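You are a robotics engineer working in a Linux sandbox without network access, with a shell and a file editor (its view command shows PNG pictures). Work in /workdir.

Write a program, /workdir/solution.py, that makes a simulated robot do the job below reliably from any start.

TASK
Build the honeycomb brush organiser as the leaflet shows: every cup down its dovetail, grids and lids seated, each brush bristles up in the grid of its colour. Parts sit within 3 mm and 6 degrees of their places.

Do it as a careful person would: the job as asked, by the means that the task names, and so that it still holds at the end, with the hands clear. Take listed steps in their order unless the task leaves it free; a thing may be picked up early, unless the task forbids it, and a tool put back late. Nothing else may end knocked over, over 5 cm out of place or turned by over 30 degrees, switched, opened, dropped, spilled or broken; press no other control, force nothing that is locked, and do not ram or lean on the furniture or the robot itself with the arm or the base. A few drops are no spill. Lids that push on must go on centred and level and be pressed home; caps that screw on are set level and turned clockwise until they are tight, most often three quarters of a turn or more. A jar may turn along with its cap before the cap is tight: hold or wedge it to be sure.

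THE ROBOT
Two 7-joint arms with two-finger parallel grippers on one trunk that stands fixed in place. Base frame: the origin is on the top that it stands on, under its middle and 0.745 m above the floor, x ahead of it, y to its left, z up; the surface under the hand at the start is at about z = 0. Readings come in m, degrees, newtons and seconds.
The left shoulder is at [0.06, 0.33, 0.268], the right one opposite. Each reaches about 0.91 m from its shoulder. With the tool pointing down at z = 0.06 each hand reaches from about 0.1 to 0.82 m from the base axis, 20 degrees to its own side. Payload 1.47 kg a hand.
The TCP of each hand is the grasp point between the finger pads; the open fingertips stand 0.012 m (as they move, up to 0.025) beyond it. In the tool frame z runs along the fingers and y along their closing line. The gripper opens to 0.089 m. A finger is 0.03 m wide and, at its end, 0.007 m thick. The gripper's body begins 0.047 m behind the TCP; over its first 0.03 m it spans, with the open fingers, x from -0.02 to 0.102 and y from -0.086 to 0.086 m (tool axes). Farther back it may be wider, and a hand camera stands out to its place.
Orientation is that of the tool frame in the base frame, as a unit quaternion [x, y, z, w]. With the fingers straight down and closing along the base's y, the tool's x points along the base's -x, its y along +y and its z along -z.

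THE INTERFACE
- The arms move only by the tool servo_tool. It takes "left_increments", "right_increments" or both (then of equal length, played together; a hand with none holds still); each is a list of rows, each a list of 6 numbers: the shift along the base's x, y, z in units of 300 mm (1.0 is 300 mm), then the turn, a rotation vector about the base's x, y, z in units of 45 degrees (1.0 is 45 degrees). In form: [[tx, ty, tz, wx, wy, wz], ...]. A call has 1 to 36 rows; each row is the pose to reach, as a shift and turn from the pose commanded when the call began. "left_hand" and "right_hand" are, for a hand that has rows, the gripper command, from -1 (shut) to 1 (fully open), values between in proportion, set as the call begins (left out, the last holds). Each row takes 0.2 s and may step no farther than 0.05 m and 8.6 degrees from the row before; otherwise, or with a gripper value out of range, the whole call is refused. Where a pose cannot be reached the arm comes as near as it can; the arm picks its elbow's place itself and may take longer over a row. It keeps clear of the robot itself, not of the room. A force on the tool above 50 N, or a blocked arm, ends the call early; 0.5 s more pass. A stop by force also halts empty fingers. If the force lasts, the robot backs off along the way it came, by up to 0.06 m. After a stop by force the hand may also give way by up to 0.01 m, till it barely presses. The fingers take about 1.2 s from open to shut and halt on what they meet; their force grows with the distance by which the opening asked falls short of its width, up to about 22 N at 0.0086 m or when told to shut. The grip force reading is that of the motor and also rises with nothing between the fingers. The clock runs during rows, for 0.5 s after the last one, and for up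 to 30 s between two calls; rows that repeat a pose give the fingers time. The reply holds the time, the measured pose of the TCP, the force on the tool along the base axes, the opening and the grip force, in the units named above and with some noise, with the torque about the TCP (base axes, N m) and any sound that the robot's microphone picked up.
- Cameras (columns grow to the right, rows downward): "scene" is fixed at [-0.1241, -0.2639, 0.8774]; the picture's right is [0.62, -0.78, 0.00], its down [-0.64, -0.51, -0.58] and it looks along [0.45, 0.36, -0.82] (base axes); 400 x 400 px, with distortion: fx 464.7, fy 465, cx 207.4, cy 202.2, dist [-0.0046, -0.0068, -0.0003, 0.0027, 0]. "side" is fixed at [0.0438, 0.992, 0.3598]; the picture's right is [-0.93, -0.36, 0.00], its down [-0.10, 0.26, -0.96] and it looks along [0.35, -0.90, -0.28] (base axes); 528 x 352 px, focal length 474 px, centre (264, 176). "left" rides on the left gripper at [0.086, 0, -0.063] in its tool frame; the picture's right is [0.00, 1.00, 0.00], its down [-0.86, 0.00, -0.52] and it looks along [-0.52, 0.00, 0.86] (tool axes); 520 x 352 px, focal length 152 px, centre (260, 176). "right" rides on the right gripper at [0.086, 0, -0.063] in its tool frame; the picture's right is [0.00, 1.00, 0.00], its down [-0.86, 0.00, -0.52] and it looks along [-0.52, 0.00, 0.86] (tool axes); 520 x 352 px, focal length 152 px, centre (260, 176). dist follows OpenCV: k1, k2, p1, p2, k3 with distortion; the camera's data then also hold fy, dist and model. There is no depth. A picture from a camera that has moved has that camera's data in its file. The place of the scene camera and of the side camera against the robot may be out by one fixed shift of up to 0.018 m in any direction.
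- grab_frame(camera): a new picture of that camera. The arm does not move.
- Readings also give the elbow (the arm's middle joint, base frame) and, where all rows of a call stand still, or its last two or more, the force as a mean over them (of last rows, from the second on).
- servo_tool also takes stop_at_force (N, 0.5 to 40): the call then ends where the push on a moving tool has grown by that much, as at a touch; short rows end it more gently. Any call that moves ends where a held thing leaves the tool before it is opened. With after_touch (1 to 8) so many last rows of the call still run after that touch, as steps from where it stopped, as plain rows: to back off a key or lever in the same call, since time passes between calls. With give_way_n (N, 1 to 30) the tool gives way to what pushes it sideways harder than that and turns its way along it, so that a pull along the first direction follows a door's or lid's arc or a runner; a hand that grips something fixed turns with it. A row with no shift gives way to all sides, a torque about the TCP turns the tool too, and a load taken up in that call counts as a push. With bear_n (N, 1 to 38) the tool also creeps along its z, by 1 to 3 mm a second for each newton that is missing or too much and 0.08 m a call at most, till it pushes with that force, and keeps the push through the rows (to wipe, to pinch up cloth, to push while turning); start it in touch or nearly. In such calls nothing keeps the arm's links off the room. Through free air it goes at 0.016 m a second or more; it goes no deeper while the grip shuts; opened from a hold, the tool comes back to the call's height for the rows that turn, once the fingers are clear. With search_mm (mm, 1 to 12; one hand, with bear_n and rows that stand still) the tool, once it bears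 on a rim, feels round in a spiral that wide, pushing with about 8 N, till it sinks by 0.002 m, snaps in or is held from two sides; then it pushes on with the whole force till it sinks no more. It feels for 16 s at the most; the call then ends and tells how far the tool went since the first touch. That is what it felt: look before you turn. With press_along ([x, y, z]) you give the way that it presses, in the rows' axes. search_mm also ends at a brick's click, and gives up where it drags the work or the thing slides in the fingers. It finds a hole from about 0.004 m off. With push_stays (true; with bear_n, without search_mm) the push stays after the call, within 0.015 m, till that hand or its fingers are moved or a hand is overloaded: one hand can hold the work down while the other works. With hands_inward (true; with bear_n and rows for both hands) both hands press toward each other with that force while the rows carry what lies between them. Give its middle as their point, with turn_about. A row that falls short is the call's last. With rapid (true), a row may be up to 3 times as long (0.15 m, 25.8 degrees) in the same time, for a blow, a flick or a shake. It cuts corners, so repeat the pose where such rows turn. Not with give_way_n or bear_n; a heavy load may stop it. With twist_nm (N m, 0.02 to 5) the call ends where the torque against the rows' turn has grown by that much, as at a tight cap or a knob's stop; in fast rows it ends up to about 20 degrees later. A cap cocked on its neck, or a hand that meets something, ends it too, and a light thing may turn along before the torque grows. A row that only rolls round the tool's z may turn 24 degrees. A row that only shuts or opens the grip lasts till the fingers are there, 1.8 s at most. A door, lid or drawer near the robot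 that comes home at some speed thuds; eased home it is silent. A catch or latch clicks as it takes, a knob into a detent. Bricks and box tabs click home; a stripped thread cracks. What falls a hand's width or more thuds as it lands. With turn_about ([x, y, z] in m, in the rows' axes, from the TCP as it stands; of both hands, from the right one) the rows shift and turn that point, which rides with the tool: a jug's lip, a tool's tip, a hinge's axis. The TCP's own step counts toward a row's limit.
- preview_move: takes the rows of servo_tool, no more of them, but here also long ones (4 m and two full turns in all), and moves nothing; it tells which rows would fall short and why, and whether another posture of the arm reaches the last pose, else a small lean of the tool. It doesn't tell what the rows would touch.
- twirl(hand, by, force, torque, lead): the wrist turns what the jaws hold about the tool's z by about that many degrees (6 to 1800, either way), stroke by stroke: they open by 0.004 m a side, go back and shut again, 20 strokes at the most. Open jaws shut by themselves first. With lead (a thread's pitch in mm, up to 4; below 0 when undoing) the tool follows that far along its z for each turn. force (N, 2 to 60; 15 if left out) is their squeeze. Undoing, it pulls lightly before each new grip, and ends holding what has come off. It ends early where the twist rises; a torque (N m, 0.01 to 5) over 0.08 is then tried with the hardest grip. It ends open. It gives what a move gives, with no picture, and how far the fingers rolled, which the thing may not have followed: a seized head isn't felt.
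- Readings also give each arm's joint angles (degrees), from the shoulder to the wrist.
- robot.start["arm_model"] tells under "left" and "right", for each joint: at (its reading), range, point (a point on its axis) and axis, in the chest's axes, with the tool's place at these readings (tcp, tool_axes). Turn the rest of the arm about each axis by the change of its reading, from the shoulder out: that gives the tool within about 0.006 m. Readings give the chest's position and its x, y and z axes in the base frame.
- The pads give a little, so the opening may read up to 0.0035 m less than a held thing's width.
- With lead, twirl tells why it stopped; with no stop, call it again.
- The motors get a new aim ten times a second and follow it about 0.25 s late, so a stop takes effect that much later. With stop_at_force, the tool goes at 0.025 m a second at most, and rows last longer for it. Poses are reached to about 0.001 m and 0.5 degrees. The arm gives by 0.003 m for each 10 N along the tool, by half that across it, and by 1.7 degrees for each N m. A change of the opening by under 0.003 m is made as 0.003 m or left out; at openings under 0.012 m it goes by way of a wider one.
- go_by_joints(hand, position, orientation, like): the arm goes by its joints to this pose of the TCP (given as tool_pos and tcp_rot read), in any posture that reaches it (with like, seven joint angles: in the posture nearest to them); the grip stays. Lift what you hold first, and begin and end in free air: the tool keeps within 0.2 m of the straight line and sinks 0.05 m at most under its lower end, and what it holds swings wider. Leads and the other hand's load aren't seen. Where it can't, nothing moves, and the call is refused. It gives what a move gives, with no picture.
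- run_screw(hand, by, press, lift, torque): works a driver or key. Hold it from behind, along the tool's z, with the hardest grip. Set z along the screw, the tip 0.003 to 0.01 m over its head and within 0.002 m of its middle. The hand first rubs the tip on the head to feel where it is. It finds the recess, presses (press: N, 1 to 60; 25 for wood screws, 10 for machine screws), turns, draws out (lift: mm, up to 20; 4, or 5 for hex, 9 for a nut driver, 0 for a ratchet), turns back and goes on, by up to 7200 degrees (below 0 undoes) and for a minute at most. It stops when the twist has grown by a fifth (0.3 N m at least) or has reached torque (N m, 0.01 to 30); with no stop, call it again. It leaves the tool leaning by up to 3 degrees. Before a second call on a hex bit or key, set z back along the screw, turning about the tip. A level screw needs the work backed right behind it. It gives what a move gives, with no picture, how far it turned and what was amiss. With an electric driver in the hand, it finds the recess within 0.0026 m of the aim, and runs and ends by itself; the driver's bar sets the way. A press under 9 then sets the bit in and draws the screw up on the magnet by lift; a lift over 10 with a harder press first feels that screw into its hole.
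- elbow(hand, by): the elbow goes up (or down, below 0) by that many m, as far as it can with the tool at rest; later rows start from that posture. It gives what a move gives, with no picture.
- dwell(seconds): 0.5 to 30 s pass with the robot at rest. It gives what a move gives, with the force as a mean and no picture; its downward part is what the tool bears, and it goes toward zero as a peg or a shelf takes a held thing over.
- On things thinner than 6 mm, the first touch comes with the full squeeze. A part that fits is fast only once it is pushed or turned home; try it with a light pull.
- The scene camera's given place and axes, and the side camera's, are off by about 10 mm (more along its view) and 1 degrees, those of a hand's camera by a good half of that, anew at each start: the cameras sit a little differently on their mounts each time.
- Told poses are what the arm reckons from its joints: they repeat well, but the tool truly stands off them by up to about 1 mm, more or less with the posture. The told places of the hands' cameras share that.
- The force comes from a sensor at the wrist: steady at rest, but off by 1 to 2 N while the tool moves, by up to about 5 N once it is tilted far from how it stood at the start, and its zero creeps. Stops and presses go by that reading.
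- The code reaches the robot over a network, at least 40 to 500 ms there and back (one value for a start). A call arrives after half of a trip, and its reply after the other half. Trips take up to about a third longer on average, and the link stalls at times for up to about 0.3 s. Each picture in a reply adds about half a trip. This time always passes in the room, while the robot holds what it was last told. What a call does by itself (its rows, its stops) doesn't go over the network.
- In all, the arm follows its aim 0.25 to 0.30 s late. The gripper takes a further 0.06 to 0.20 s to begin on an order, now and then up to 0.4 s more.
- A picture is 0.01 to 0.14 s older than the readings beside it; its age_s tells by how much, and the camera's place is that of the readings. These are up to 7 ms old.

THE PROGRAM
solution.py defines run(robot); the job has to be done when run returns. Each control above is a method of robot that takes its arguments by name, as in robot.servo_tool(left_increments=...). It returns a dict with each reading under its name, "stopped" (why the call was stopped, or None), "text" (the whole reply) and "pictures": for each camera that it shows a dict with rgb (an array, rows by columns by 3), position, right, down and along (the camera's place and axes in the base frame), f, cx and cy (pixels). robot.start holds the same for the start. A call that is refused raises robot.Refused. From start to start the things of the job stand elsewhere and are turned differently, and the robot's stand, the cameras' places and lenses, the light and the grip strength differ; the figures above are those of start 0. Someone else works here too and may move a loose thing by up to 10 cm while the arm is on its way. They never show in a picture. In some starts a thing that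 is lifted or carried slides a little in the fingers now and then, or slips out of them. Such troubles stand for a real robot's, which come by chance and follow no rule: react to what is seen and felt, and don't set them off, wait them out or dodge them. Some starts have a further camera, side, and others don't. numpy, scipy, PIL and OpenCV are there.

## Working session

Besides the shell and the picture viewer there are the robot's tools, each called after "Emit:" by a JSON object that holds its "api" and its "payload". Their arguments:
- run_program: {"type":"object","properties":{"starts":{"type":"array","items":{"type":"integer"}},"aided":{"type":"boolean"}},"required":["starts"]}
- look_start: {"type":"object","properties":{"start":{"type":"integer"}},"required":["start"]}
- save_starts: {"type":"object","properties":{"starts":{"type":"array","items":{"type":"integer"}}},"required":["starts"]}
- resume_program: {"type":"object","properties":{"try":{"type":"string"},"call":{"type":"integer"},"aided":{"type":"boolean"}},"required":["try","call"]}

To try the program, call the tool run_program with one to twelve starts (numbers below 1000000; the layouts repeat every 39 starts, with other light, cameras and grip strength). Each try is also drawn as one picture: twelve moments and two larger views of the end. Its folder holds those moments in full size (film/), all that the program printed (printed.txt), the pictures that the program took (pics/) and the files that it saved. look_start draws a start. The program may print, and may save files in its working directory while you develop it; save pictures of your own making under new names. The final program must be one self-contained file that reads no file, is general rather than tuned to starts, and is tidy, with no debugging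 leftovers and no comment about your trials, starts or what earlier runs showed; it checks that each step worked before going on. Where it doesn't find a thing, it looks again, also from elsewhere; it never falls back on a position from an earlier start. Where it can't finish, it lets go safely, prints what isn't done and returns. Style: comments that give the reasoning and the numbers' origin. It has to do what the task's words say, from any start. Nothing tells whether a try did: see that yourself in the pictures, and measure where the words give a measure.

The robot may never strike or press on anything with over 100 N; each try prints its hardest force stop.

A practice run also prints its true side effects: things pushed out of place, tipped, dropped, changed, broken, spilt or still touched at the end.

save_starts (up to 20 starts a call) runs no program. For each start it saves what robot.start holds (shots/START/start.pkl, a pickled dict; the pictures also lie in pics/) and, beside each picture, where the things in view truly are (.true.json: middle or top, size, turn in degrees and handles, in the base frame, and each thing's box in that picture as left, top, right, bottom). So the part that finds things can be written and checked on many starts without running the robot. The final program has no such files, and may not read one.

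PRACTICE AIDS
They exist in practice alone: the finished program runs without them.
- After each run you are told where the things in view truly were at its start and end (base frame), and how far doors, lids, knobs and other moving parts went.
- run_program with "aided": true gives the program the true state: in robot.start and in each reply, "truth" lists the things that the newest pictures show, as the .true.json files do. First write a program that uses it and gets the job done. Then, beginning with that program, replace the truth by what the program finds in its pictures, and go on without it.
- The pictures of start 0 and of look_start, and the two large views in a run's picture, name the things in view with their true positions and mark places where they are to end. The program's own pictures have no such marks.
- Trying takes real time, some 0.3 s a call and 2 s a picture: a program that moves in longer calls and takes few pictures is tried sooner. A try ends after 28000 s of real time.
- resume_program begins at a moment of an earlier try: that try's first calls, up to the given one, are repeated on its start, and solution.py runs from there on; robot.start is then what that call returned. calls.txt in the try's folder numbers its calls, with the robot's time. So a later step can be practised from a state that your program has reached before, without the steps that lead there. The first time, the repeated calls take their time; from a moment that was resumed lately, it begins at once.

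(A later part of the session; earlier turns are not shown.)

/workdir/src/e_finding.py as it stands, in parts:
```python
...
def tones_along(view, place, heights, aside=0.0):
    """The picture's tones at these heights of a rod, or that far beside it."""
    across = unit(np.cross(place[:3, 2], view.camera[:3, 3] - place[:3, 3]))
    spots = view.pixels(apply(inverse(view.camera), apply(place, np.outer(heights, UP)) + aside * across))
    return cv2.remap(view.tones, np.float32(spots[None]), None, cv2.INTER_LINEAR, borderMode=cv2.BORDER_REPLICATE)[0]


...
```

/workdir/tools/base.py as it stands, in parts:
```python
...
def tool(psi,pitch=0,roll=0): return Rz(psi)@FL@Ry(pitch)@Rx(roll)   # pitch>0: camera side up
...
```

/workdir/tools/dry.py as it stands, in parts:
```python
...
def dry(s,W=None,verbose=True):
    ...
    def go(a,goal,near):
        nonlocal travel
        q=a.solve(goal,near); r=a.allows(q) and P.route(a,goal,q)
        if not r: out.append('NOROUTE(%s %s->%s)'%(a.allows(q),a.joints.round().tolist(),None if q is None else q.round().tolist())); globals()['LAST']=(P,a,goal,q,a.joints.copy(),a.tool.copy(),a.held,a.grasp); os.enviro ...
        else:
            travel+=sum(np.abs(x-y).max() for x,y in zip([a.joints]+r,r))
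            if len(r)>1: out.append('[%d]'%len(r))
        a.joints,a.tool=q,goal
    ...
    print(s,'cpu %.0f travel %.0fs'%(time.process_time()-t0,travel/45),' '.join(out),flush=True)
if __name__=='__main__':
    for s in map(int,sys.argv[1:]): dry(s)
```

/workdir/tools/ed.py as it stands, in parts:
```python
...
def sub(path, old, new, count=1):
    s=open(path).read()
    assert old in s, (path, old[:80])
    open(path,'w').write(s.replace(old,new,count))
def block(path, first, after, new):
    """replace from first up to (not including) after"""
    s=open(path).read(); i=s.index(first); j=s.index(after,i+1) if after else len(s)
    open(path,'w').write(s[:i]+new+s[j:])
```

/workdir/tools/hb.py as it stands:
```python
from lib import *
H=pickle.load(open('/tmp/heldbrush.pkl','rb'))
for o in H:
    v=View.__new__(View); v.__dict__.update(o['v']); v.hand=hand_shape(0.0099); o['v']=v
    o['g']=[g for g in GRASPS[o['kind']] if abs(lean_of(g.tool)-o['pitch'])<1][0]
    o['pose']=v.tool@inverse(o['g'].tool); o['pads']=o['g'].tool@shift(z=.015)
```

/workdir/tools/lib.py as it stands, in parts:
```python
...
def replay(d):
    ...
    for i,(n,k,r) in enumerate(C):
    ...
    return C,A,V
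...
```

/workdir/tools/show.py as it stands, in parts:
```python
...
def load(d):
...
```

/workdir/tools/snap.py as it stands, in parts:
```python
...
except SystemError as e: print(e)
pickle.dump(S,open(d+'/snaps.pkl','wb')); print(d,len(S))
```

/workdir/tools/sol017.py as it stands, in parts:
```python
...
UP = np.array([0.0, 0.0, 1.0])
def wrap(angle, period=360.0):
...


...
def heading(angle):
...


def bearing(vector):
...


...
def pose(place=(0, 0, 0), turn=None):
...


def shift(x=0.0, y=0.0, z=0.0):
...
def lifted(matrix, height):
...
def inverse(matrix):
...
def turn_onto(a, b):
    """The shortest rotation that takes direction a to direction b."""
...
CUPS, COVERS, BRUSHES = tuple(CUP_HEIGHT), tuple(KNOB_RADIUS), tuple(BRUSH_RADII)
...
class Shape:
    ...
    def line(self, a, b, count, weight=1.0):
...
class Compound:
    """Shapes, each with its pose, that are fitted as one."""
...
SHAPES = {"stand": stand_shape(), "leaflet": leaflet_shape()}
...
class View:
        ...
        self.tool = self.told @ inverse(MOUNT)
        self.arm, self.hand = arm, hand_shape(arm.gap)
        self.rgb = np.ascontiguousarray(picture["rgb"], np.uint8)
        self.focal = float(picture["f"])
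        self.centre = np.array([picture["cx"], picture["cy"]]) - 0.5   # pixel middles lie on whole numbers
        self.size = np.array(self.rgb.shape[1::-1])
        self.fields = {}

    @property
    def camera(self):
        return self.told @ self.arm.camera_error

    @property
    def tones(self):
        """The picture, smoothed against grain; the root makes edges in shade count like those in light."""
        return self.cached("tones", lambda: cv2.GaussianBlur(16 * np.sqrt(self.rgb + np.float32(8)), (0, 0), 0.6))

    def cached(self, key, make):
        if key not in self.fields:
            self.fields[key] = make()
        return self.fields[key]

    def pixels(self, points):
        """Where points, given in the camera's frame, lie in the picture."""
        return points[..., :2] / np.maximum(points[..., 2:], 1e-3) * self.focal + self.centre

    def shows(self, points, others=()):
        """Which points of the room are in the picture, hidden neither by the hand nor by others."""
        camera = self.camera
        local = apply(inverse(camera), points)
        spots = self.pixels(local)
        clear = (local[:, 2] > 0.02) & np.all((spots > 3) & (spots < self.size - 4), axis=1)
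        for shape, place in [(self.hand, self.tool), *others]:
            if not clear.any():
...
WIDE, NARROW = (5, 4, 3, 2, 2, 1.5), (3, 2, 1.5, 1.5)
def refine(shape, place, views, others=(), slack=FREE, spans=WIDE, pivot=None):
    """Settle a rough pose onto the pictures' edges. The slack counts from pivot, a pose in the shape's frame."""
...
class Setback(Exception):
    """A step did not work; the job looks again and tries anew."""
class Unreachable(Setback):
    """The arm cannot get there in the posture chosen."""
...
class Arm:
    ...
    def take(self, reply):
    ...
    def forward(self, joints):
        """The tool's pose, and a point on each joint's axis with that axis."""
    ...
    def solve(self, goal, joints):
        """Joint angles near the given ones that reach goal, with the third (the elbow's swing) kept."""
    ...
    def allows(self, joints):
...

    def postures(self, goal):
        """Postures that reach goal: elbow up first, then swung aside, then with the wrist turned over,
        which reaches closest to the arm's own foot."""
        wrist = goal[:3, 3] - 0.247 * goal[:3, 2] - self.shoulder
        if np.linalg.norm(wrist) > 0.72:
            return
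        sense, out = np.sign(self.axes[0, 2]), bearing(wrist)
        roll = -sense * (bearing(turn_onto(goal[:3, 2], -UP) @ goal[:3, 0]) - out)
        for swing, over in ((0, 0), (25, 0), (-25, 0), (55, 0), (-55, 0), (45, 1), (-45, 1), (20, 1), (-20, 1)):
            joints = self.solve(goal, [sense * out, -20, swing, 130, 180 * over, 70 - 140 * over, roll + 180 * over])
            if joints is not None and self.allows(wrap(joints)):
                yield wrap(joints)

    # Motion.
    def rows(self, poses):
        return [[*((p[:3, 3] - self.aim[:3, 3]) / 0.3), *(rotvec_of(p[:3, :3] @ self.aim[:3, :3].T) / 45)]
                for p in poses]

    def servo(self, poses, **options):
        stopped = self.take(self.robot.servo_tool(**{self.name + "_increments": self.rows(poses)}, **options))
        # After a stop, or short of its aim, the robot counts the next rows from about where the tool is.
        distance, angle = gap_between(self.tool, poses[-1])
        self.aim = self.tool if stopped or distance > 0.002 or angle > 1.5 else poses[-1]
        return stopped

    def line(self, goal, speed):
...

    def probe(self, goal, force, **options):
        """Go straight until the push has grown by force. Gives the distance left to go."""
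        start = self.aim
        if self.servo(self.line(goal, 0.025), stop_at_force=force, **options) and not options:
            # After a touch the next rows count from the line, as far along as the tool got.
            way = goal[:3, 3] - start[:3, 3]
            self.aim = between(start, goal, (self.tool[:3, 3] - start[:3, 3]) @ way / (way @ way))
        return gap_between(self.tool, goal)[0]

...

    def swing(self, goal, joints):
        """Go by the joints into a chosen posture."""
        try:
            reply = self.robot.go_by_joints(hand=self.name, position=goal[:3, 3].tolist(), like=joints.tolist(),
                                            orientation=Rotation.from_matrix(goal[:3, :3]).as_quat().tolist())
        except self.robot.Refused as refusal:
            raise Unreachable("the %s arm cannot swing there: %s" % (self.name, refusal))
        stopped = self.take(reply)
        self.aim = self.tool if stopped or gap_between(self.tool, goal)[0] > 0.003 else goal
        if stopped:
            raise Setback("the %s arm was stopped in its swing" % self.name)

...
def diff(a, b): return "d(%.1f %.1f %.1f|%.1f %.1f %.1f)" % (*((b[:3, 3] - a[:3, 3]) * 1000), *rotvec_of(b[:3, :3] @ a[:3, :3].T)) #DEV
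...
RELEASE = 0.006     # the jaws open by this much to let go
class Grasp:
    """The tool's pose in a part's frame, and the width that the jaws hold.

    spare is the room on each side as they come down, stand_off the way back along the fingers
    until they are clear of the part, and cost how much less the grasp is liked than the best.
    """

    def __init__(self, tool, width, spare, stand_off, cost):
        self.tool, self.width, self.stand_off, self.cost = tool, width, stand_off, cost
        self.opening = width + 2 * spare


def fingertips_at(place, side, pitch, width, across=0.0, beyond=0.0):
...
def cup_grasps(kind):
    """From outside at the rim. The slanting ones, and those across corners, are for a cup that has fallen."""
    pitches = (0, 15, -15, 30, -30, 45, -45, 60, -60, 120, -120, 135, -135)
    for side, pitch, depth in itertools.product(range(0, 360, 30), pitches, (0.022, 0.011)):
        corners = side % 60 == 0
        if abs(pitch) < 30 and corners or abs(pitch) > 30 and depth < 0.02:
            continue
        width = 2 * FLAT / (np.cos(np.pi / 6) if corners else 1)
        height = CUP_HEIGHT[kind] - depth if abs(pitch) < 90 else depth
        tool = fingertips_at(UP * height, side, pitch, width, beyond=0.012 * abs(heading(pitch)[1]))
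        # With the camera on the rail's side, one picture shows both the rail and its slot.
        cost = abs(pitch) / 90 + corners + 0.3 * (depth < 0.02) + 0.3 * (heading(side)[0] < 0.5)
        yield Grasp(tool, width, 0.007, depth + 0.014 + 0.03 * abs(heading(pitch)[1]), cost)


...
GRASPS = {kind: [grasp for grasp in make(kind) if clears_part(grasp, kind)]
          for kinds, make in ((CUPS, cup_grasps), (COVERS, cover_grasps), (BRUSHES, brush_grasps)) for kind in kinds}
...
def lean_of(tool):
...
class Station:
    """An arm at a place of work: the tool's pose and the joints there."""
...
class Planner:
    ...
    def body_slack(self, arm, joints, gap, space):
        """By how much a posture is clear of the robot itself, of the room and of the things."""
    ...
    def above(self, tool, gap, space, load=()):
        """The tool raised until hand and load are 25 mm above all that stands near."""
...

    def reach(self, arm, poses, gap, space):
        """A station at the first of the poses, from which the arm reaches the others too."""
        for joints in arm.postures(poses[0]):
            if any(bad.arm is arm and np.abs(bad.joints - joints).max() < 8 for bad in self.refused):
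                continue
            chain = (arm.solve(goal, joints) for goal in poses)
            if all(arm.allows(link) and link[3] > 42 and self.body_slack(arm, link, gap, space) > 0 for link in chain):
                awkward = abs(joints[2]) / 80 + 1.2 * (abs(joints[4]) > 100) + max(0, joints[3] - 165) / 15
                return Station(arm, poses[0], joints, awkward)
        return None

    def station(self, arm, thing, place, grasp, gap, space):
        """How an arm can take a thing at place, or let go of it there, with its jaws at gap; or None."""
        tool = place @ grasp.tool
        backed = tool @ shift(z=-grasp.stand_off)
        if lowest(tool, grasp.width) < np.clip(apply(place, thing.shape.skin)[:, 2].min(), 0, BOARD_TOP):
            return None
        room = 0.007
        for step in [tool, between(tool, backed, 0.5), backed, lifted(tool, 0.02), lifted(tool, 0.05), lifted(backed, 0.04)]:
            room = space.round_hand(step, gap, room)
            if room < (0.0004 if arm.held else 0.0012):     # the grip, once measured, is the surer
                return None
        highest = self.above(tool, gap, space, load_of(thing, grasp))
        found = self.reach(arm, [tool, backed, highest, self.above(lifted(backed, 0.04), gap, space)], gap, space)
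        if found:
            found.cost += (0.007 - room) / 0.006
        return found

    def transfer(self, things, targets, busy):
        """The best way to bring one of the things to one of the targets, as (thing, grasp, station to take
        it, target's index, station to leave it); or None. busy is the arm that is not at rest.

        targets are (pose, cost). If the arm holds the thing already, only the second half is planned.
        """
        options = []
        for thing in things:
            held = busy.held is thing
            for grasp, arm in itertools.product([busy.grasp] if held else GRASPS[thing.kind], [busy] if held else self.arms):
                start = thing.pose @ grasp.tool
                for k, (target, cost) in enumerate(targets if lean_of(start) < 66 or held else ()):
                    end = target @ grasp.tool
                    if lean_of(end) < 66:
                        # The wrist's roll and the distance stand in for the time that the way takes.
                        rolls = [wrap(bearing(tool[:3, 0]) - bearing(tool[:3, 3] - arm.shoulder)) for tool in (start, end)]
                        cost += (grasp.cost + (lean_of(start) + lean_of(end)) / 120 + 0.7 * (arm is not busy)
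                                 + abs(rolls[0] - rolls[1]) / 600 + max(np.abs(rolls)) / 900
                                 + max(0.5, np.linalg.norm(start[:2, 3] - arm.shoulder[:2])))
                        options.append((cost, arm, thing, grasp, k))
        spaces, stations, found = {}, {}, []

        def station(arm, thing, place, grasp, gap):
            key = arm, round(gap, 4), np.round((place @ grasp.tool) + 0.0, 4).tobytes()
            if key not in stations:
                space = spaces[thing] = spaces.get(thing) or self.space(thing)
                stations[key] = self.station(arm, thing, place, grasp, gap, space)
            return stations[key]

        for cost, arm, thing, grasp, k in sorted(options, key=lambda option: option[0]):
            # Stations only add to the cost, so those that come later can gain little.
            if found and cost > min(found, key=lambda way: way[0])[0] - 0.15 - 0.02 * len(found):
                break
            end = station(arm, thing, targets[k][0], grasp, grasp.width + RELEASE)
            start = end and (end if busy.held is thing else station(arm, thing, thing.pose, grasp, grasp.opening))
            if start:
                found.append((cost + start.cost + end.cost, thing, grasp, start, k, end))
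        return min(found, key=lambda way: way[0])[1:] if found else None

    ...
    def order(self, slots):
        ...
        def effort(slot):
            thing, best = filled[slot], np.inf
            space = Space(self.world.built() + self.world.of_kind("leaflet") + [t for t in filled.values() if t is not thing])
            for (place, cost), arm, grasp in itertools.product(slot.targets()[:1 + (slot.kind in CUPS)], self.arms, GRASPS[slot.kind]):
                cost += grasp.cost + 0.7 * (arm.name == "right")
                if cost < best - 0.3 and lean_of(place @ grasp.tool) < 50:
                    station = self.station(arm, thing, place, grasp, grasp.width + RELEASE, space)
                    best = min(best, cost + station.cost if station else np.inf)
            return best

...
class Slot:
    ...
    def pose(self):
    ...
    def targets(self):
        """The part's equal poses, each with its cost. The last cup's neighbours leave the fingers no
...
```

```bash
cd /workdir && cat > tools/bundle.py <<'EOF'
from lib import *
def snaps(d):
    C,A,V=replay(d); S=pickle.load(open(d+'/snaps.pkl','rb')); by={v.n:v for v in V}
    for s in S:
        s['v']=by[s['i']]; A[s['arm']].camera_error=s['err']
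    return C,A,S
if __name__=='__main__':
  for st in (3,5,6):
    C,A,S=snaps(f'runs/017_start{st}')
    a=A['left']; e0=a.camera_error.copy(); print(st,'cal',diff(np.eye(4),e0))
    rows=[]
    for s in S:
        B=[t for t in s['things'] if t[2]]
        if s['arm']!='left' or not B: continue
        v=s['v']; P=B[0][1]
        if np.linalg.norm((v.camera[:3,3]-P[:3,3])[:2])>.22: continue
        sh=Compound([(SHAPES[k],inverse(P)@p) for k,p,_ in B if k not in BRUSHES]); others=[(SHAPES[k],p) for k,p,b in s['things'] if not b or k in BRUSHES]
        if s['held']: others.append((SHAPES[s['held']],v.tool@inverse(s['grasp'])))
        f=refine(sh,P,[v],others,(3,3,3,.5,.5,2),WIDE+NARROW,shift(z=.07))
        rows.append((s,sh,f,others))
        if len(rows)%4==0: print('%4d'%s['t'],'%-12s'%s['held'],len(B),'h %.3f lean %.0f'%(v.camera[2,3],lean_of(v.tool)),'%.2f %d'%(f.support,f.seen),diff(P@shift(z=.07),f.pose@shift(z=.07)))
EOF
./py tools/bundle.py
```

```text
3 cal d(1.0 -9.4 3.8|0.6 0.4 0.2)
 133 tall         1 h 0.227 lean 1 0.71 98 d(-0.2 0.1 -0.2|0.1 -0.4 0.3)
 164 tall         2 h 0.278 lean 0 0.68 176 d(0.0 0.7 -0.1|0.2 -0.3 0.0)
 205 medium       3 h 0.236 lean 1 0.73 227 d(0.1 0.0 0.7|-0.1 -0.1 -0.0)
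 258 None         4 h 0.323 lean 45 0.67 233 d(0.6 0.3 -2.3|0.1 -0.2 -0.0)
 310 low          6 h 0.245 lean 0 0.65 398 d(-0.1 -0.4 0.4|-0.0 0.1 0.2)
 344 lid          7 h 0.192 lean 4 0.61 406 d(0.2 0.2 0.6|-0.3 -0.2 -0.0)
 366 None         8 h 0.130 lean 1 0.68 28 d(-0.1 0.0 -0.2|0.0 0.0 -0.1)
 394 None         9 h 0.273 lean 0 0.59 371 d(-0.1 0.2 -2.1|-0.5 -0.3 0.2)
 422 None         9 h 0.229 lean 1 0.62 229 d(-0.1 -0.1 -0.5|-0.2 -0.6 -0.0)
 472 lid          11 h 0.241 lean 0 0.66 418 d(0.1 0.1 0.1|-0.4 -0.1 0.0)
 506 lid          12 h 0.185 lean 15 0.63 289 d(0.5 0.3 -0.1|-0.1 0.0 0.2)
 554 None         13 h 0.223 lean 35 0.60 331 d(0.4 -0.3 -0.2|-0.2 0.1 0.3)
 590 purple brush 14 h 0.255 lean 32 0.63 455 d(-0.0 0.2 -0.1|0.3 0.1 0.2)
 619 black brush  15 h 0.323 lean 35 0.70 422 d(1.1 1.0 1.2|-0.4 -0.1 -0.1)
 661 black brush  16 h 0.251 lean 35 0.64 416 d(-0.3 0.3 -0.0|-0.3 -0.3 0.1)
 701 purple brush 17 h 0.257 lean 32 0.63 483 d(-0.3 0.1 0.6|-0.1 -0.2 0.0)
 771 purple brush 17 h 0.319 lean 37 0.67 402 d(-0.1 -0.1 0.1|0.1 -0.1 0.0)
 819 None         17 h 0.261 lean 43 0.65 400 d(0.4 2.1 0.6|-0.2 0.0 0.0)
 853 None         17 h 0.224 lean 35 0.63 512 d(-0.5 -0.4 0.5|0.2 -0.3 0.0)
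 874 None         18 h 0.290 lean 5 0.65 372 d(1.8 1.4 1.8|-0.2 -0.2 -0.1)
 903 purple brush 18 h 0.202 lean 59 0.56 267 d(-0.2 -0.7 0.1|0.0 -0.4 -0.6)
5 cal d(-0.4 9.2 -6.5|0.3 0.2 0.3)
 122 tall         1 h 0.244 lean 1 0.59 97 d(0.5 -0.5 0.7|0.0 0.1 0.1)
 158 tall         2 h 0.307 lean 23 0.48 15 d(0.0 -0.2 0.0|-0.0 0.0 -0.1)
 171 tall         2 h 0.306 lean 22 0.61 15 d(0.1 0.2 -0.2|0.0 0.0 0.0)
 199 None         2 h 0.241 lean 0 0.69 51 d(0.7 -0.8 0.0|0.1 -0.2 -0.0)
 225 None         2 h 0.226 lean 1 0.69 176 d(0.2 -0.0 1.0|-0.2 0.2 0.0)
 280 medium       4 h 0.296 lean 30 0.58 252 d(-0.0 -0.1 -1.4|0.1 -0.1 -0.2)
 318 low          5 h 0.208 lean 1 0.65 316 d(0.2 -0.2 1.1|-0.1 -0.3 0.1)
 368 low          6 h 0.224 lean 4 0.64 392 d(0.2 -0.1 1.2|0.1 -0.0 -0.1)
 389 None         7 h 0.149 lean 2 0.63 43 d(0.7 -0.6 1.3|0.2 0.1 -0.8)
 430 purple grid  8 h 0.241 lean 0 0.65 213 d(-0.3 0.4 -0.4|0.3 -0.4 0.2)
 462 black grid   9 h 0.246 lean 1 0.65 219 d(-0.2 0.6 -0.1|0.4 -0.4 0.2)
 482 None         9 h 0.238 lean 2 0.65 383 d(-0.1 -0.2 0.8|0.1 0.0 0.2)
 543 lid          10 h 0.258 lean 0 0.66 461 d(0.4 -0.5 0.9|0.0 0.1 0.1)
 577 lid          11 h 0.209 lean 13 0.60 393 d(0.3 0.1 0.7|0.2 -0.2 0.1)
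 613 lid          12 h 0.186 lean 13 0.62 297 d(0.4 0.0 0.3|0.1 -0.1 -0.1)
 663 None         13 h 0.244 lean 35 0.64 451 d(0.4 -0.5 0.5|-0.1 0.2 0.0)
 689 purple brush 14 h 0.347 lean 32 0.69 389 d(0.2 -0.3 -0.3|-0.3 0.2 -0.1)
 701 purple brush 14 h 0.277 lean 32 0.64 433 d(0.0 -0.9 0.6|-0.1 0.3 0.0)
 739 purple brush 14 h 0.275 lean 33 0.66 424 d(0.1 0.3 0.0|-0.3 0.2 0.1)
6 cal d(5.4 1.8 2.2|-0.6 -0.3 0.2)
 156 tall         2 h 0.227 lean 30 0.59 82 d(0.1 0.2 0.0|0.1 -0.0 0.7)
 189 None         2 h 0.166 lean 31 0.64 75 d(-0.5 0.4 -1.3|-0.3 -0.0 -1.0)
 239 medium       4 h 0.262 lean 0 0.59 293 d(0.4 0.4 1.0|-0.1 -0.3 0.2)
 274 low          5 h 0.198 lean 1 0.56 307 d(0.3 -0.3 -0.1|-0.2 -0.1 0.5)
 321 None         6 h 0.214 lean 0 0.52 388 d(-0.1 0.0 0.9|0.3 -0.3 0.0)
 377 lid          8 h 0.231 lean 0 0.56 439 d(0.1 -0.3 1.0|0.4 -0.1 -0.1)
 414 black grid   9 h 0.237 lean 0 0.55 207 d(0.4 0.2 0.2|0.4 -0.6 -0.1)
 444 purple grid  10 h 0.247 lean 0 0.61 268 d(0.5 -0.1 0.7|-0.0 -0.2 0.1)
 466 None         11 h 0.148 lean 18 0.93 0 d(-0.3 0.1 -0.1|0.0 0.0 -0.0)
 491 None         11 h 0.237 lean 2 0.59 388 d(0.1 -0.1 -0.3|0.3 0.1 0.0)
 547 black brush  13 h 0.278 lean 35 0.63 373 d(0.5 0.5 -0.5|0.1 0.1 -0.2)
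 580 purple brush 14 h 0.266 lean 33 0.61 424 d(0.0 0.7 -0.2|-0.1 0.1 0.0)
 596 purple brush 14 h 0.342 lean 30 0.64 387 d(0.3 0.1 -0.4|-0.2 0.2 0.3)
 641 purple brush 14 h 0.265 lean 33 0.62 418 d(-0.5 -0.0 -0.2|0.0 0.1 -0.1)
 673 black brush  15 h 0.334 lean 35 0.62 390 d(-0.8 0.5 0.7|0.1 0.4 0.0)
 710 purple brush 16 h 0.263 lean 34 0.59 434 d(-0.5 0.2 0.1|-0.1 -0.2 -0.1)
 790 purple brush 16 h 0.258 lean 36 0.57 425 d(-0.4 0.0 0.1|0.0 0.0 -0.2)
 899 purple brush 16 h 0.291 lean 57 0.68 39 d(1.2 0.3 -2.0|-0.2 -0.0 0.8)
 931 purple brush 16 h 0.213 lean 59 0.55 210 d(2.5 2.4 -1.0|0.1 0.1 -0.5)
 989 None         16 h 0.327 lean 33 0.57 233 d(-0.2 -0.5 0.9|0.0 -0.0 -1.1)
```

```bash
cd /workdir && ls runs; cat > /tmp/t.py <<'EOF'
from lib import *
for d in sorted(glob.glob('runs/*')):
    if os.path.exists(d+'/calls.pkl'):
        C=load(d); n=sum('truth' in c[2] for c in C)
        print(d,len(C),n)
        if n: last=[c[2]['truth'] for c in C if 'truth' in c[2]][-1]
print(last[:3])
EOF
./py /tmp/t.py | cut -c1-900
```

```text
003_start0
004_start2
005_start2
006_start0
006_start22
006_start4
006_start9
007_start9
008_start9
009_start9
010_start9
011_start2
012_start1
012_start3
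013_start0
013_start1
013_start3
013_start5
014_start5
015_start5
016_start5
017_start0
017_start3
017_start5
017_start6
018_start6
runs/006_start0 44 44
runs/006_start22 44 44
runs/006_start4 40 36
runs/006_start9 40 36
runs/007_start9 6 6
runs/008_start9 17 17
runs/009_start9 10 10
runs/010_start9 42 40
runs/011_start2 156 155
runs/012_start1 859 859
runs/012_start3 48 48
runs/013_start0 447 447
runs/013_start1 433 433
runs/013_start3 391 391
runs/013_start5 159 151
runs/017_start0 130 0
runs/017_start3 629 0
runs/017_start5 613 0
runs/017_start6 703 0
[{'name': 'honeycomb stand', 'centre': [0.346, 0.193, 0.036], 'size': [0.18, 0.18, 0.072], 'yaw': 57.0, 'tilt': 0, 'foot_top_z': [0.0, 0.072]}, {'name': 'tall hexagon cup', 'centre': [0.373, 0.234, 0.058], 'size': [0.057, 0.059, 0.092], 'yaw': 58.0, 'tilt': 0, 'foot_top_z': [0.012, 0.104]}, {'name': 'black brush grid', 'centre': [0.385, 0.0, 0.022], 'size': [0.051, 0.058, 0.027], 'yaw': -90.0, 'tilt': 0, 'foot_top_z': [0.008, 0.035]}]
```

```bash
cd /workdir && ./py - <<'EOF'
from ed import *
# --- arm
block(A,'    def postures(self, goal):','    # Motion.','''    @property
    def turned_over(self):
        return self.joints[5] < 0

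    def postures(self, goal, over=False):
        """Postures that reach goal, elbow up first, then swung aside. With the wrist turned over,
        the arm reaches closest to its own foot."""
        wrist = goal[:3, 3] - 0.247 * goal[:3, 2] - self.shoulder
        if np.linalg.norm(wrist) > 0.72:
            return
        sense, out = np.sign(self.axes[0, 2]), bearing(wrist)
        roll = -sense * (bearing(turn_onto(goal[:3, 2], -UP) @ goal[:3, 0]) - out)
        for swing in (45, -45, 20, -20) if over else (0, 25, -25, 55, -55):
            joints = self.solve(goal, [sense * out, -20, swing, 130, 180 * over, 70 - 140 * over, roll + 180 * over])
            if joints is not None and self.allows(wrap(joints)) and wrap(joints[5]) * (1 - 2 * over) > 12:
                yield wrap(joints)

''')
sub(A,'''        stopped = self.take(self.robot.servo_tool(**{self.name + "_increments": self.rows(poses)}, **options))
''','''        try:
            stopped = self.take(self.robot.servo_tool(**{self.name + "_increments": self.rows(poses)}, **options))
        except self.robot.Refused as refusal:
            raise Setback("the %s hand's move was refused: %s" % (self.name, refusal))
''')
sub(A,'''    def probe(self, goal, force, **options):
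        """Go straight until the push has grown by force. Gives the distance left to go."""
        start = self.aim
        if self.servo(self.line(goal, 0.025), stop_at_force=force, **options) and not options:''','''    def probe(self, goal, force, speed=0.025, **options):
        """Go straight until the push has grown by force. Gives the distance left to go."""
        start = self.aim
        if self.servo(self.line(goal, speed), stop_at_force=force, **options) and not options:''')
sub(A,'''    def swing(self, goal, joints):
        """Go by the joints into a chosen posture."""
''','''    def swing(self, goal, joints, splits=2):
        """Go by the joints into a chosen posture; if the robot finds no way, in two halves."""
''')
sub(A,'''            raise Unreachable("the %s arm cannot swing there: %s" % (self.name, refusal))
''','''            if not splits:
                raise Unreachable("the %s arm cannot swing there: %s" % (self.name, refusal))
            halfway = (self.joints + joints) / 2
            self.swing(self.forward(halfway)[0], halfway, splits - 1)
            return self.swing(goal, joints, splits - 1)
''')
# --- planner
sub(P,'cost = abs(pitch) / 90 + corners +','cost = abs(pitch) / 90 + 2.5 * corners +')
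block(P,'    def reach(self, arm, poses, gap, space):','        tool = place @ grasp.tool','''    def reach(self, arm, poses, gap, space, over=False):
        """A station at the first of the poses, from which the arm reaches the others too."""
        for joints in arm.postures(poses[0], over):
            if any(bad.arm is arm and np.abs(bad.joints - joints).max() < 8 for bad in self.refused):
                continue
            chain = (arm.solve(goal, joints) for goal in poses)
            if all(arm.allows(link) and link[3] > 42 and self.body_slack(arm, link, gap, space) > 0 for link in chain):
                return Station(arm, poses[0], joints, abs(joints[2]) / 80 + max(0, joints[3] - 165) / 15)
        return None

    def station(self, arm, thing, place, grasp, gap, space, over=False):
        """How an arm can take a thing at place, or let go of it there, with its jaws at gap; or None."""
''')
sub(P,'self.above(lifted(backed, 0.04), gap, space)], gap, space)','self.above(lifted(backed, 0.04), gap, space)], gap, space, over)')
sub(P,'''        targets are (pose, cost). If the arm holds the thing already, only the second half is planned.
''','''        targets are (pose, cost). If the arm holds the thing already, only the second half is planned.
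        The robot does not turn a loaded wrist over, so both stations have it the same way round.
''')
sub(P,'''                        options.append((cost, arm, thing, grasp, k))
''','''                        options += [(cost + 2.4 * over, arm, thing, grasp, k, over)
                                    for over in ([arm.turned_over] if held else (False, True))]
''')
sub(P,'''        def station(arm, thing, place, grasp, gap):
            key = arm, round(gap, 4),''','''        def station(arm, thing, place, grasp, gap, over):
            key = arm, over, round(gap, 4),''')
sub(P,'self.station(arm, thing, place, grasp, gap, space)\n            return stations','self.station(arm, thing, place, grasp, gap, space, over)\n            return stations')
sub(P,'for cost, arm, thing, grasp, k in sorted','for cost, arm, thing, grasp, k, over in sorted')
sub(P,'grasp, grasp.width + RELEASE)\n            start','grasp, grasp.width + RELEASE, over)\n            start')
sub(P,'grasp, grasp.opening))','grasp, grasp.opening, over))')
EOF
cat tools/ed.py; (./py tools/dry.py 0 1 2 3 4 5 6 7 8 9 10 11 12 13 14 15 16 17 18 19 > /tmp/d1.txt 2>&1 &  ./py tools/dry.py 20 21 22 23 24 25 26 27 28 29 30 31 32 33 34 35 36 37 38 > /tmp/d2.txt 2>&1; wait); cat /tmp/d1.txt /tmp/d2.txt | awk '{s=$1" "$3" "$5; for(i=6;i<=NF;i++){ if($i ~ /NO|F|f/ || $i ~ /:[1-9]/) s=s" "$i}; print s}' | cut -c1-200
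```

```text
P='src/g_planner.py'; J='src/h_job.py'; W='src/f_world.py'; A='src/d_arm.py'; F='src/e_finding.py'; V='src/c_vision.py'; S='src/b_shapes.py'; G='src/a_geometry.py'
def sub(path, old, new, count=1):
    s=open(path).read()
    assert old in s, (path, old[:80])
    open(path,'w').write(s.replace(old,new,count))
def block(path, first, after, new):
    """replace from first up to (not including) after"""
    s=open(path).read(); i=s.index(first); j=s.index(after,i+1) if after else len(s)
    open(path,'w').write(s[:i]+new+s[j:])
0 16 69s taL:3.1/0.0/0.0
1 15 63s taL:3.1/0.0/0.0
2 18 65s loL:0.2/0.6/1.3Ff
3 12 67s
4 27 76s meL:0.0/0.6/1.0Ff
5 13 54s
6 15 55s taL:3.1/0.1/0.0
7 23 77s loL:0.2/0.6/1.2Ff loL:0.3/0.6/1.3Ff^
8 13 68s
9 30 76s taL:3.1/0.0/0.4 meL:0.2/0.6/1.0Ff loL:0.2/0.6/1.5Ff loL:0.3/0.6/1.0Ff^
10 16 78s
11 17 54s
12 25 71s loL:0.5/0.6/1.3Ff loL:0.3/0.6/1.3Ff^
13 14 55s
14 20 85s meL:0.2/0.4/1.0Ff
15 15 67s
16 23 71s meL:0.0/0.6/1.3Ff loL:0.5/0.6/1.2Ff
17 13 69s
18 11 57s
19 15 60s
20 19 64s
21 21 73s loL:0.2/0.6/1.8Ff
22 12 58s
23 21 64s loL:0.2/0.6/1.3Ff
24 23 65s loL:0.0/0.6/1.5Ff loL:0.3/0.6/1.3Ff^
25 17 52s taL:3.1/0.0/0.0
26 16 77s loL:0.2/0.6/1.3Ff
27 15 51s
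28 20 58s loL:0.5/0.6/1.3Ff
29 14 64s
30 19 61s
31 14 57s
32 12 67s
33 20 65s loL:0.2/0.6/1.3Ff
34 14 65s
35 24 68s loL:0.2/0.6/1.9Ff loL:0.3/0.6/1.3Ff^
36 25 73s loL:0.0/0.6/1.5Ff loL:0.3/0.6/1.3Ff^
37 17 69s
38 14 66s
```

```bash
cd /workdir && ./py - <<'EOF'
from ed import *
sub(P,'''    until they are clear of the part, and cost how much less the grasp is liked than the best.
    """

    def __init__(self, tool, width, spare, stand_off, cost):
        self.tool, self.width, self.stand_off, self.cost = tool, width, stand_off, cost
        self.opening = width + 2 * spare
''','''    until they are clear of the part, and cost how much less the grasp is liked than the best.
    A grasp across corners lets the part turn: it will do to set a part up, but not to fit it.
    """

    def __init__(self, tool, width, spare, stand_off, cost, firm=True):
        self.tool, self.width, self.stand_off, self.cost, self.firm = tool, width, stand_off, cost, firm
        self.opening = width + 2 * spare
''')
sub(P,'depth + 0.014 + 0.03 * abs(heading(pitch)[1]), cost)','depth + 0.014 + 0.03 * abs(heading(pitch)[1]), cost, not corners)')
sub(P,'cost = abs(pitch) / 90 + 2.5 * corners +','cost = abs(pitch) / 90 + 2 * corners +')
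sub(P,'def transfer(self, things, targets, busy):','def transfer(self, things, targets, busy, firm=True):')
sub(P,'''                for k, (target, cost) in enumerate(targets if lean_of(start) < 66 or held else ()):
''','''                usable = (held or lean_of(start) < 66) and (grasp.firm or not firm)
                for k, (target, cost) in enumerate(targets if usable else ()):
''')
sub(P,'''            for (place, cost), arm, grasp in itertools.product(slot.targets()[:1 + (slot.kind in CUPS)], self.arms, GRASPS[slot.kind]):
                cost += grasp.cost + 0.7 * (arm.name == "right")
                if cost < best - 0.3 and lean_of(place @ grasp.tool) < 50:
                    station = self.station(arm, thing, place, grasp, grasp.width + RELEASE, space)
''','''            targets = slot.targets()[:1 + (slot.kind in CUPS)]
            for over, (place, cost), arm, grasp in itertools.product((False, True), targets, self.arms, GRASPS[slot.kind]):
                cost += grasp.cost + 0.7 * (arm.name == "right") + 1.2 * over
                if cost < best - 0.3 and grasp.firm and lean_of(place @ grasp.tool) < 50:
                    station = self.station(arm, thing, place, grasp, grasp.width + RELEASE, space, over)
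''')
EOF
cat > tools/dryall.sh <<'EOF'
cd /workdir
(./py tools/dry.py 0 1 2 3 4 5 6 7 8 9 10 11 12 13 14 15 16 17 18 19 > /tmp/d1.txt 2>&1 &  ./py tools/dry.py 20 21 22 23 24 25 26 27 28 29 30 31 32 33 34 35 36 37 38 > /tmp/d2.txt 2>&1; wait); cat /tmp/d1.txt /tmp/d2.txt | awk '{s=$1" "$3" "$5; n=0; for(i=6;i<=NF;i++){ if($i ~ /NO|F|f/ || $i ~ /:[1-9]/) {s=s" "$i; n++}}; if(n) print s}' | cut -c1-200
EOF
bash tools/dryall.sh
```

```text
2 19 65s loL:0.2/0.6/1.3Ff
4 28 76s meL:0.0/0.6/1.0Ff
7 23 77s loL:0.2/0.6/1.2Ff loL:0.3/0.6/1.3Ff^
9 32 76s meL:0.2/0.6/1.0Ff loL:0.2/0.6/1.5Ff loL:0.3/0.6/1.0Ff^
12 25 71s loL:0.5/0.6/1.3Ff loL:0.3/0.6/1.3Ff^
14 21 85s meL:0.2/0.4/1.0Ff
16 26 71s meL:0.0/0.6/1.3Ff loL:0.5/0.6/1.2Ff
21 21 73s loL:0.2/0.6/1.8Ff
23 22 64s loL:0.2/0.6/1.3Ff
24 24 65s loL:0.0/0.6/1.5Ff loL:0.3/0.6/1.3Ff^
26 16 77s loL:0.2/0.6/1.3Ff
28 21 58s loL:0.5/0.6/1.3Ff
33 20 65s loL:0.2/0.6/1.3Ff
35 25 71s loL:0.2/0.6/1.3Ff loL:0.3/0.6/1.3Ff^
36 30 73s loL:0.0/0.6/1.5Ff loL:0.3/0.6/1.3Ff^
```

```bash
cd /workdir && cat > /tmp/t.py <<'EOF'
from hb import *
good={0:1,2:1,4:1,6:1,8:1,10:1,13:1,20:1,23:1,26:1,28:1,31:1,34:1,36:1,37:1,39:1,43:1,46:1,48:1,50:1,51:1,53:1,55:1,61:1,62:1,72:1}
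out=[]
for k,o in enumerate(H):
    v=o['v']; P=refine(SHAPES[o['kind']],o['pose'],[v],(),(.01,1,.01,1,.01,1),WIDE,o['pads']).pose
    heights = np.arange(0.06, -0.04, -0.00025)
    tones = [tones_along(v, P, heights, aside) for aside in (0, -0.0065, 0.0065)]
    core, left, right = np.linalg.norm(tones - np.median(tones[0][heights > 0.04], axis=0), axis=2)
    first = np.argmax((core > 30) & (heights < 0.04)); contrast = core[first:first + 20].max()
    end = first - 8 + np.argmax(core[first - 8:] > contrast / 2) if first else 0
    if first: out.append('%d%s c%.0f s%.0f/%.0f n%.0f'%(k,'G' if k in good else ' ',contrast,np.median(left[end-32:end]),np.median(right[end-32:end]),core[:first-20].max()))
print(' | '.join(out))
EOF
./py /tmp/t.py
```

```text
0G c63 s119/215 n21 | 1  c36 s78/52 n12 | 2G c86 s108/91 n17 | 3  c45 s18/126 n6 | 4G c83 s107/94 n8 | 5  c37 s21/111 n7 | 6G c191 s117/168 n7 | 7  c63 s58/141 n9 | 8G c178 s167/156 n16 | 9  c37 s48/90 n10 | 10G c134 s84/133 n22 | 11  c94 s38/52 n21 | 12  c97 s46/67 n9 | 13G c57 s45/121 n20 | 14  c43 s17/44 n8 | 15  c129 s24/88 n18 | 16  c46 s26/115 n24 | 17  c132 s23/103 n22 | 18  c94 s45/75 n7 | 20G c77 s93/99 n26 | 21  c49 s19/43 n9 | 22  c49 s30/44 n5 | 23G c130 s120/125 n18 | 24  c77 s35/54 n25 | 25  c144 s107/29 n19 | 26G c54 s106/182 n8 | 27  c32 s66/50 n16 | 28G c141 s126/136 n7 | 29  c36 s26/176 n28 | 30  c34 s23/178 n10 | 31G c162 s67/125 n12 | 32  c64 s73/63 n29 | 33  c74 s87/16 n24 | 34G c169 s44/171 n7 | 35  c39 s24/178 n14 | 36G c63 s53/50 n7 | 37G c108 s110/133 n6 | 38  c45 s61/30 n20 | 39G c126 s115/59 n20 | 40  c103 s54/26 n7 | 41  c45 s153/207 n10 | 42  c75 s59/12 n22 | 43G c128 s133/120 n5 | 44  c37 s57/136 n18 | 45  c64 s23/145 n16 | 46G c148 s66/126 n6 | 47  c51 s34/36 n15 | 48G c152 s30/126 n10 | 49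  c47 s51/37 n15 | 50G c55 s51/51 n14 | 51G c128 s126/121 n5 | 52  c55 s33/94 n16 | 53G c209 s73/169 n13 | 54  c53 s47/79 n20 | 55G c77 s62/89 n6 | 56  c56 s23/45 n15 | 57  c34 s101/102 n29 | 58  c81 s20/71 n9 | 59  c42 s85/108 n26 | 60  c50 s43/75 n6 | 61G c66 s74/48 n16 | 62G c66 s125/136 n16 | 63  c116 s23/38 n7 | 64  c121 s20/45 n10 | 65  c66 s3/135 n13 | 66  c126 s11/37 n16 | 67  c103 s35/46 n11 | 68  c48 s35/111 n19 | 69  c120 s19/51 n14 | 70  c83 s61/37 n8 | 71  c40 s104/45 n18 | 72G c138 s130/125 n15
```

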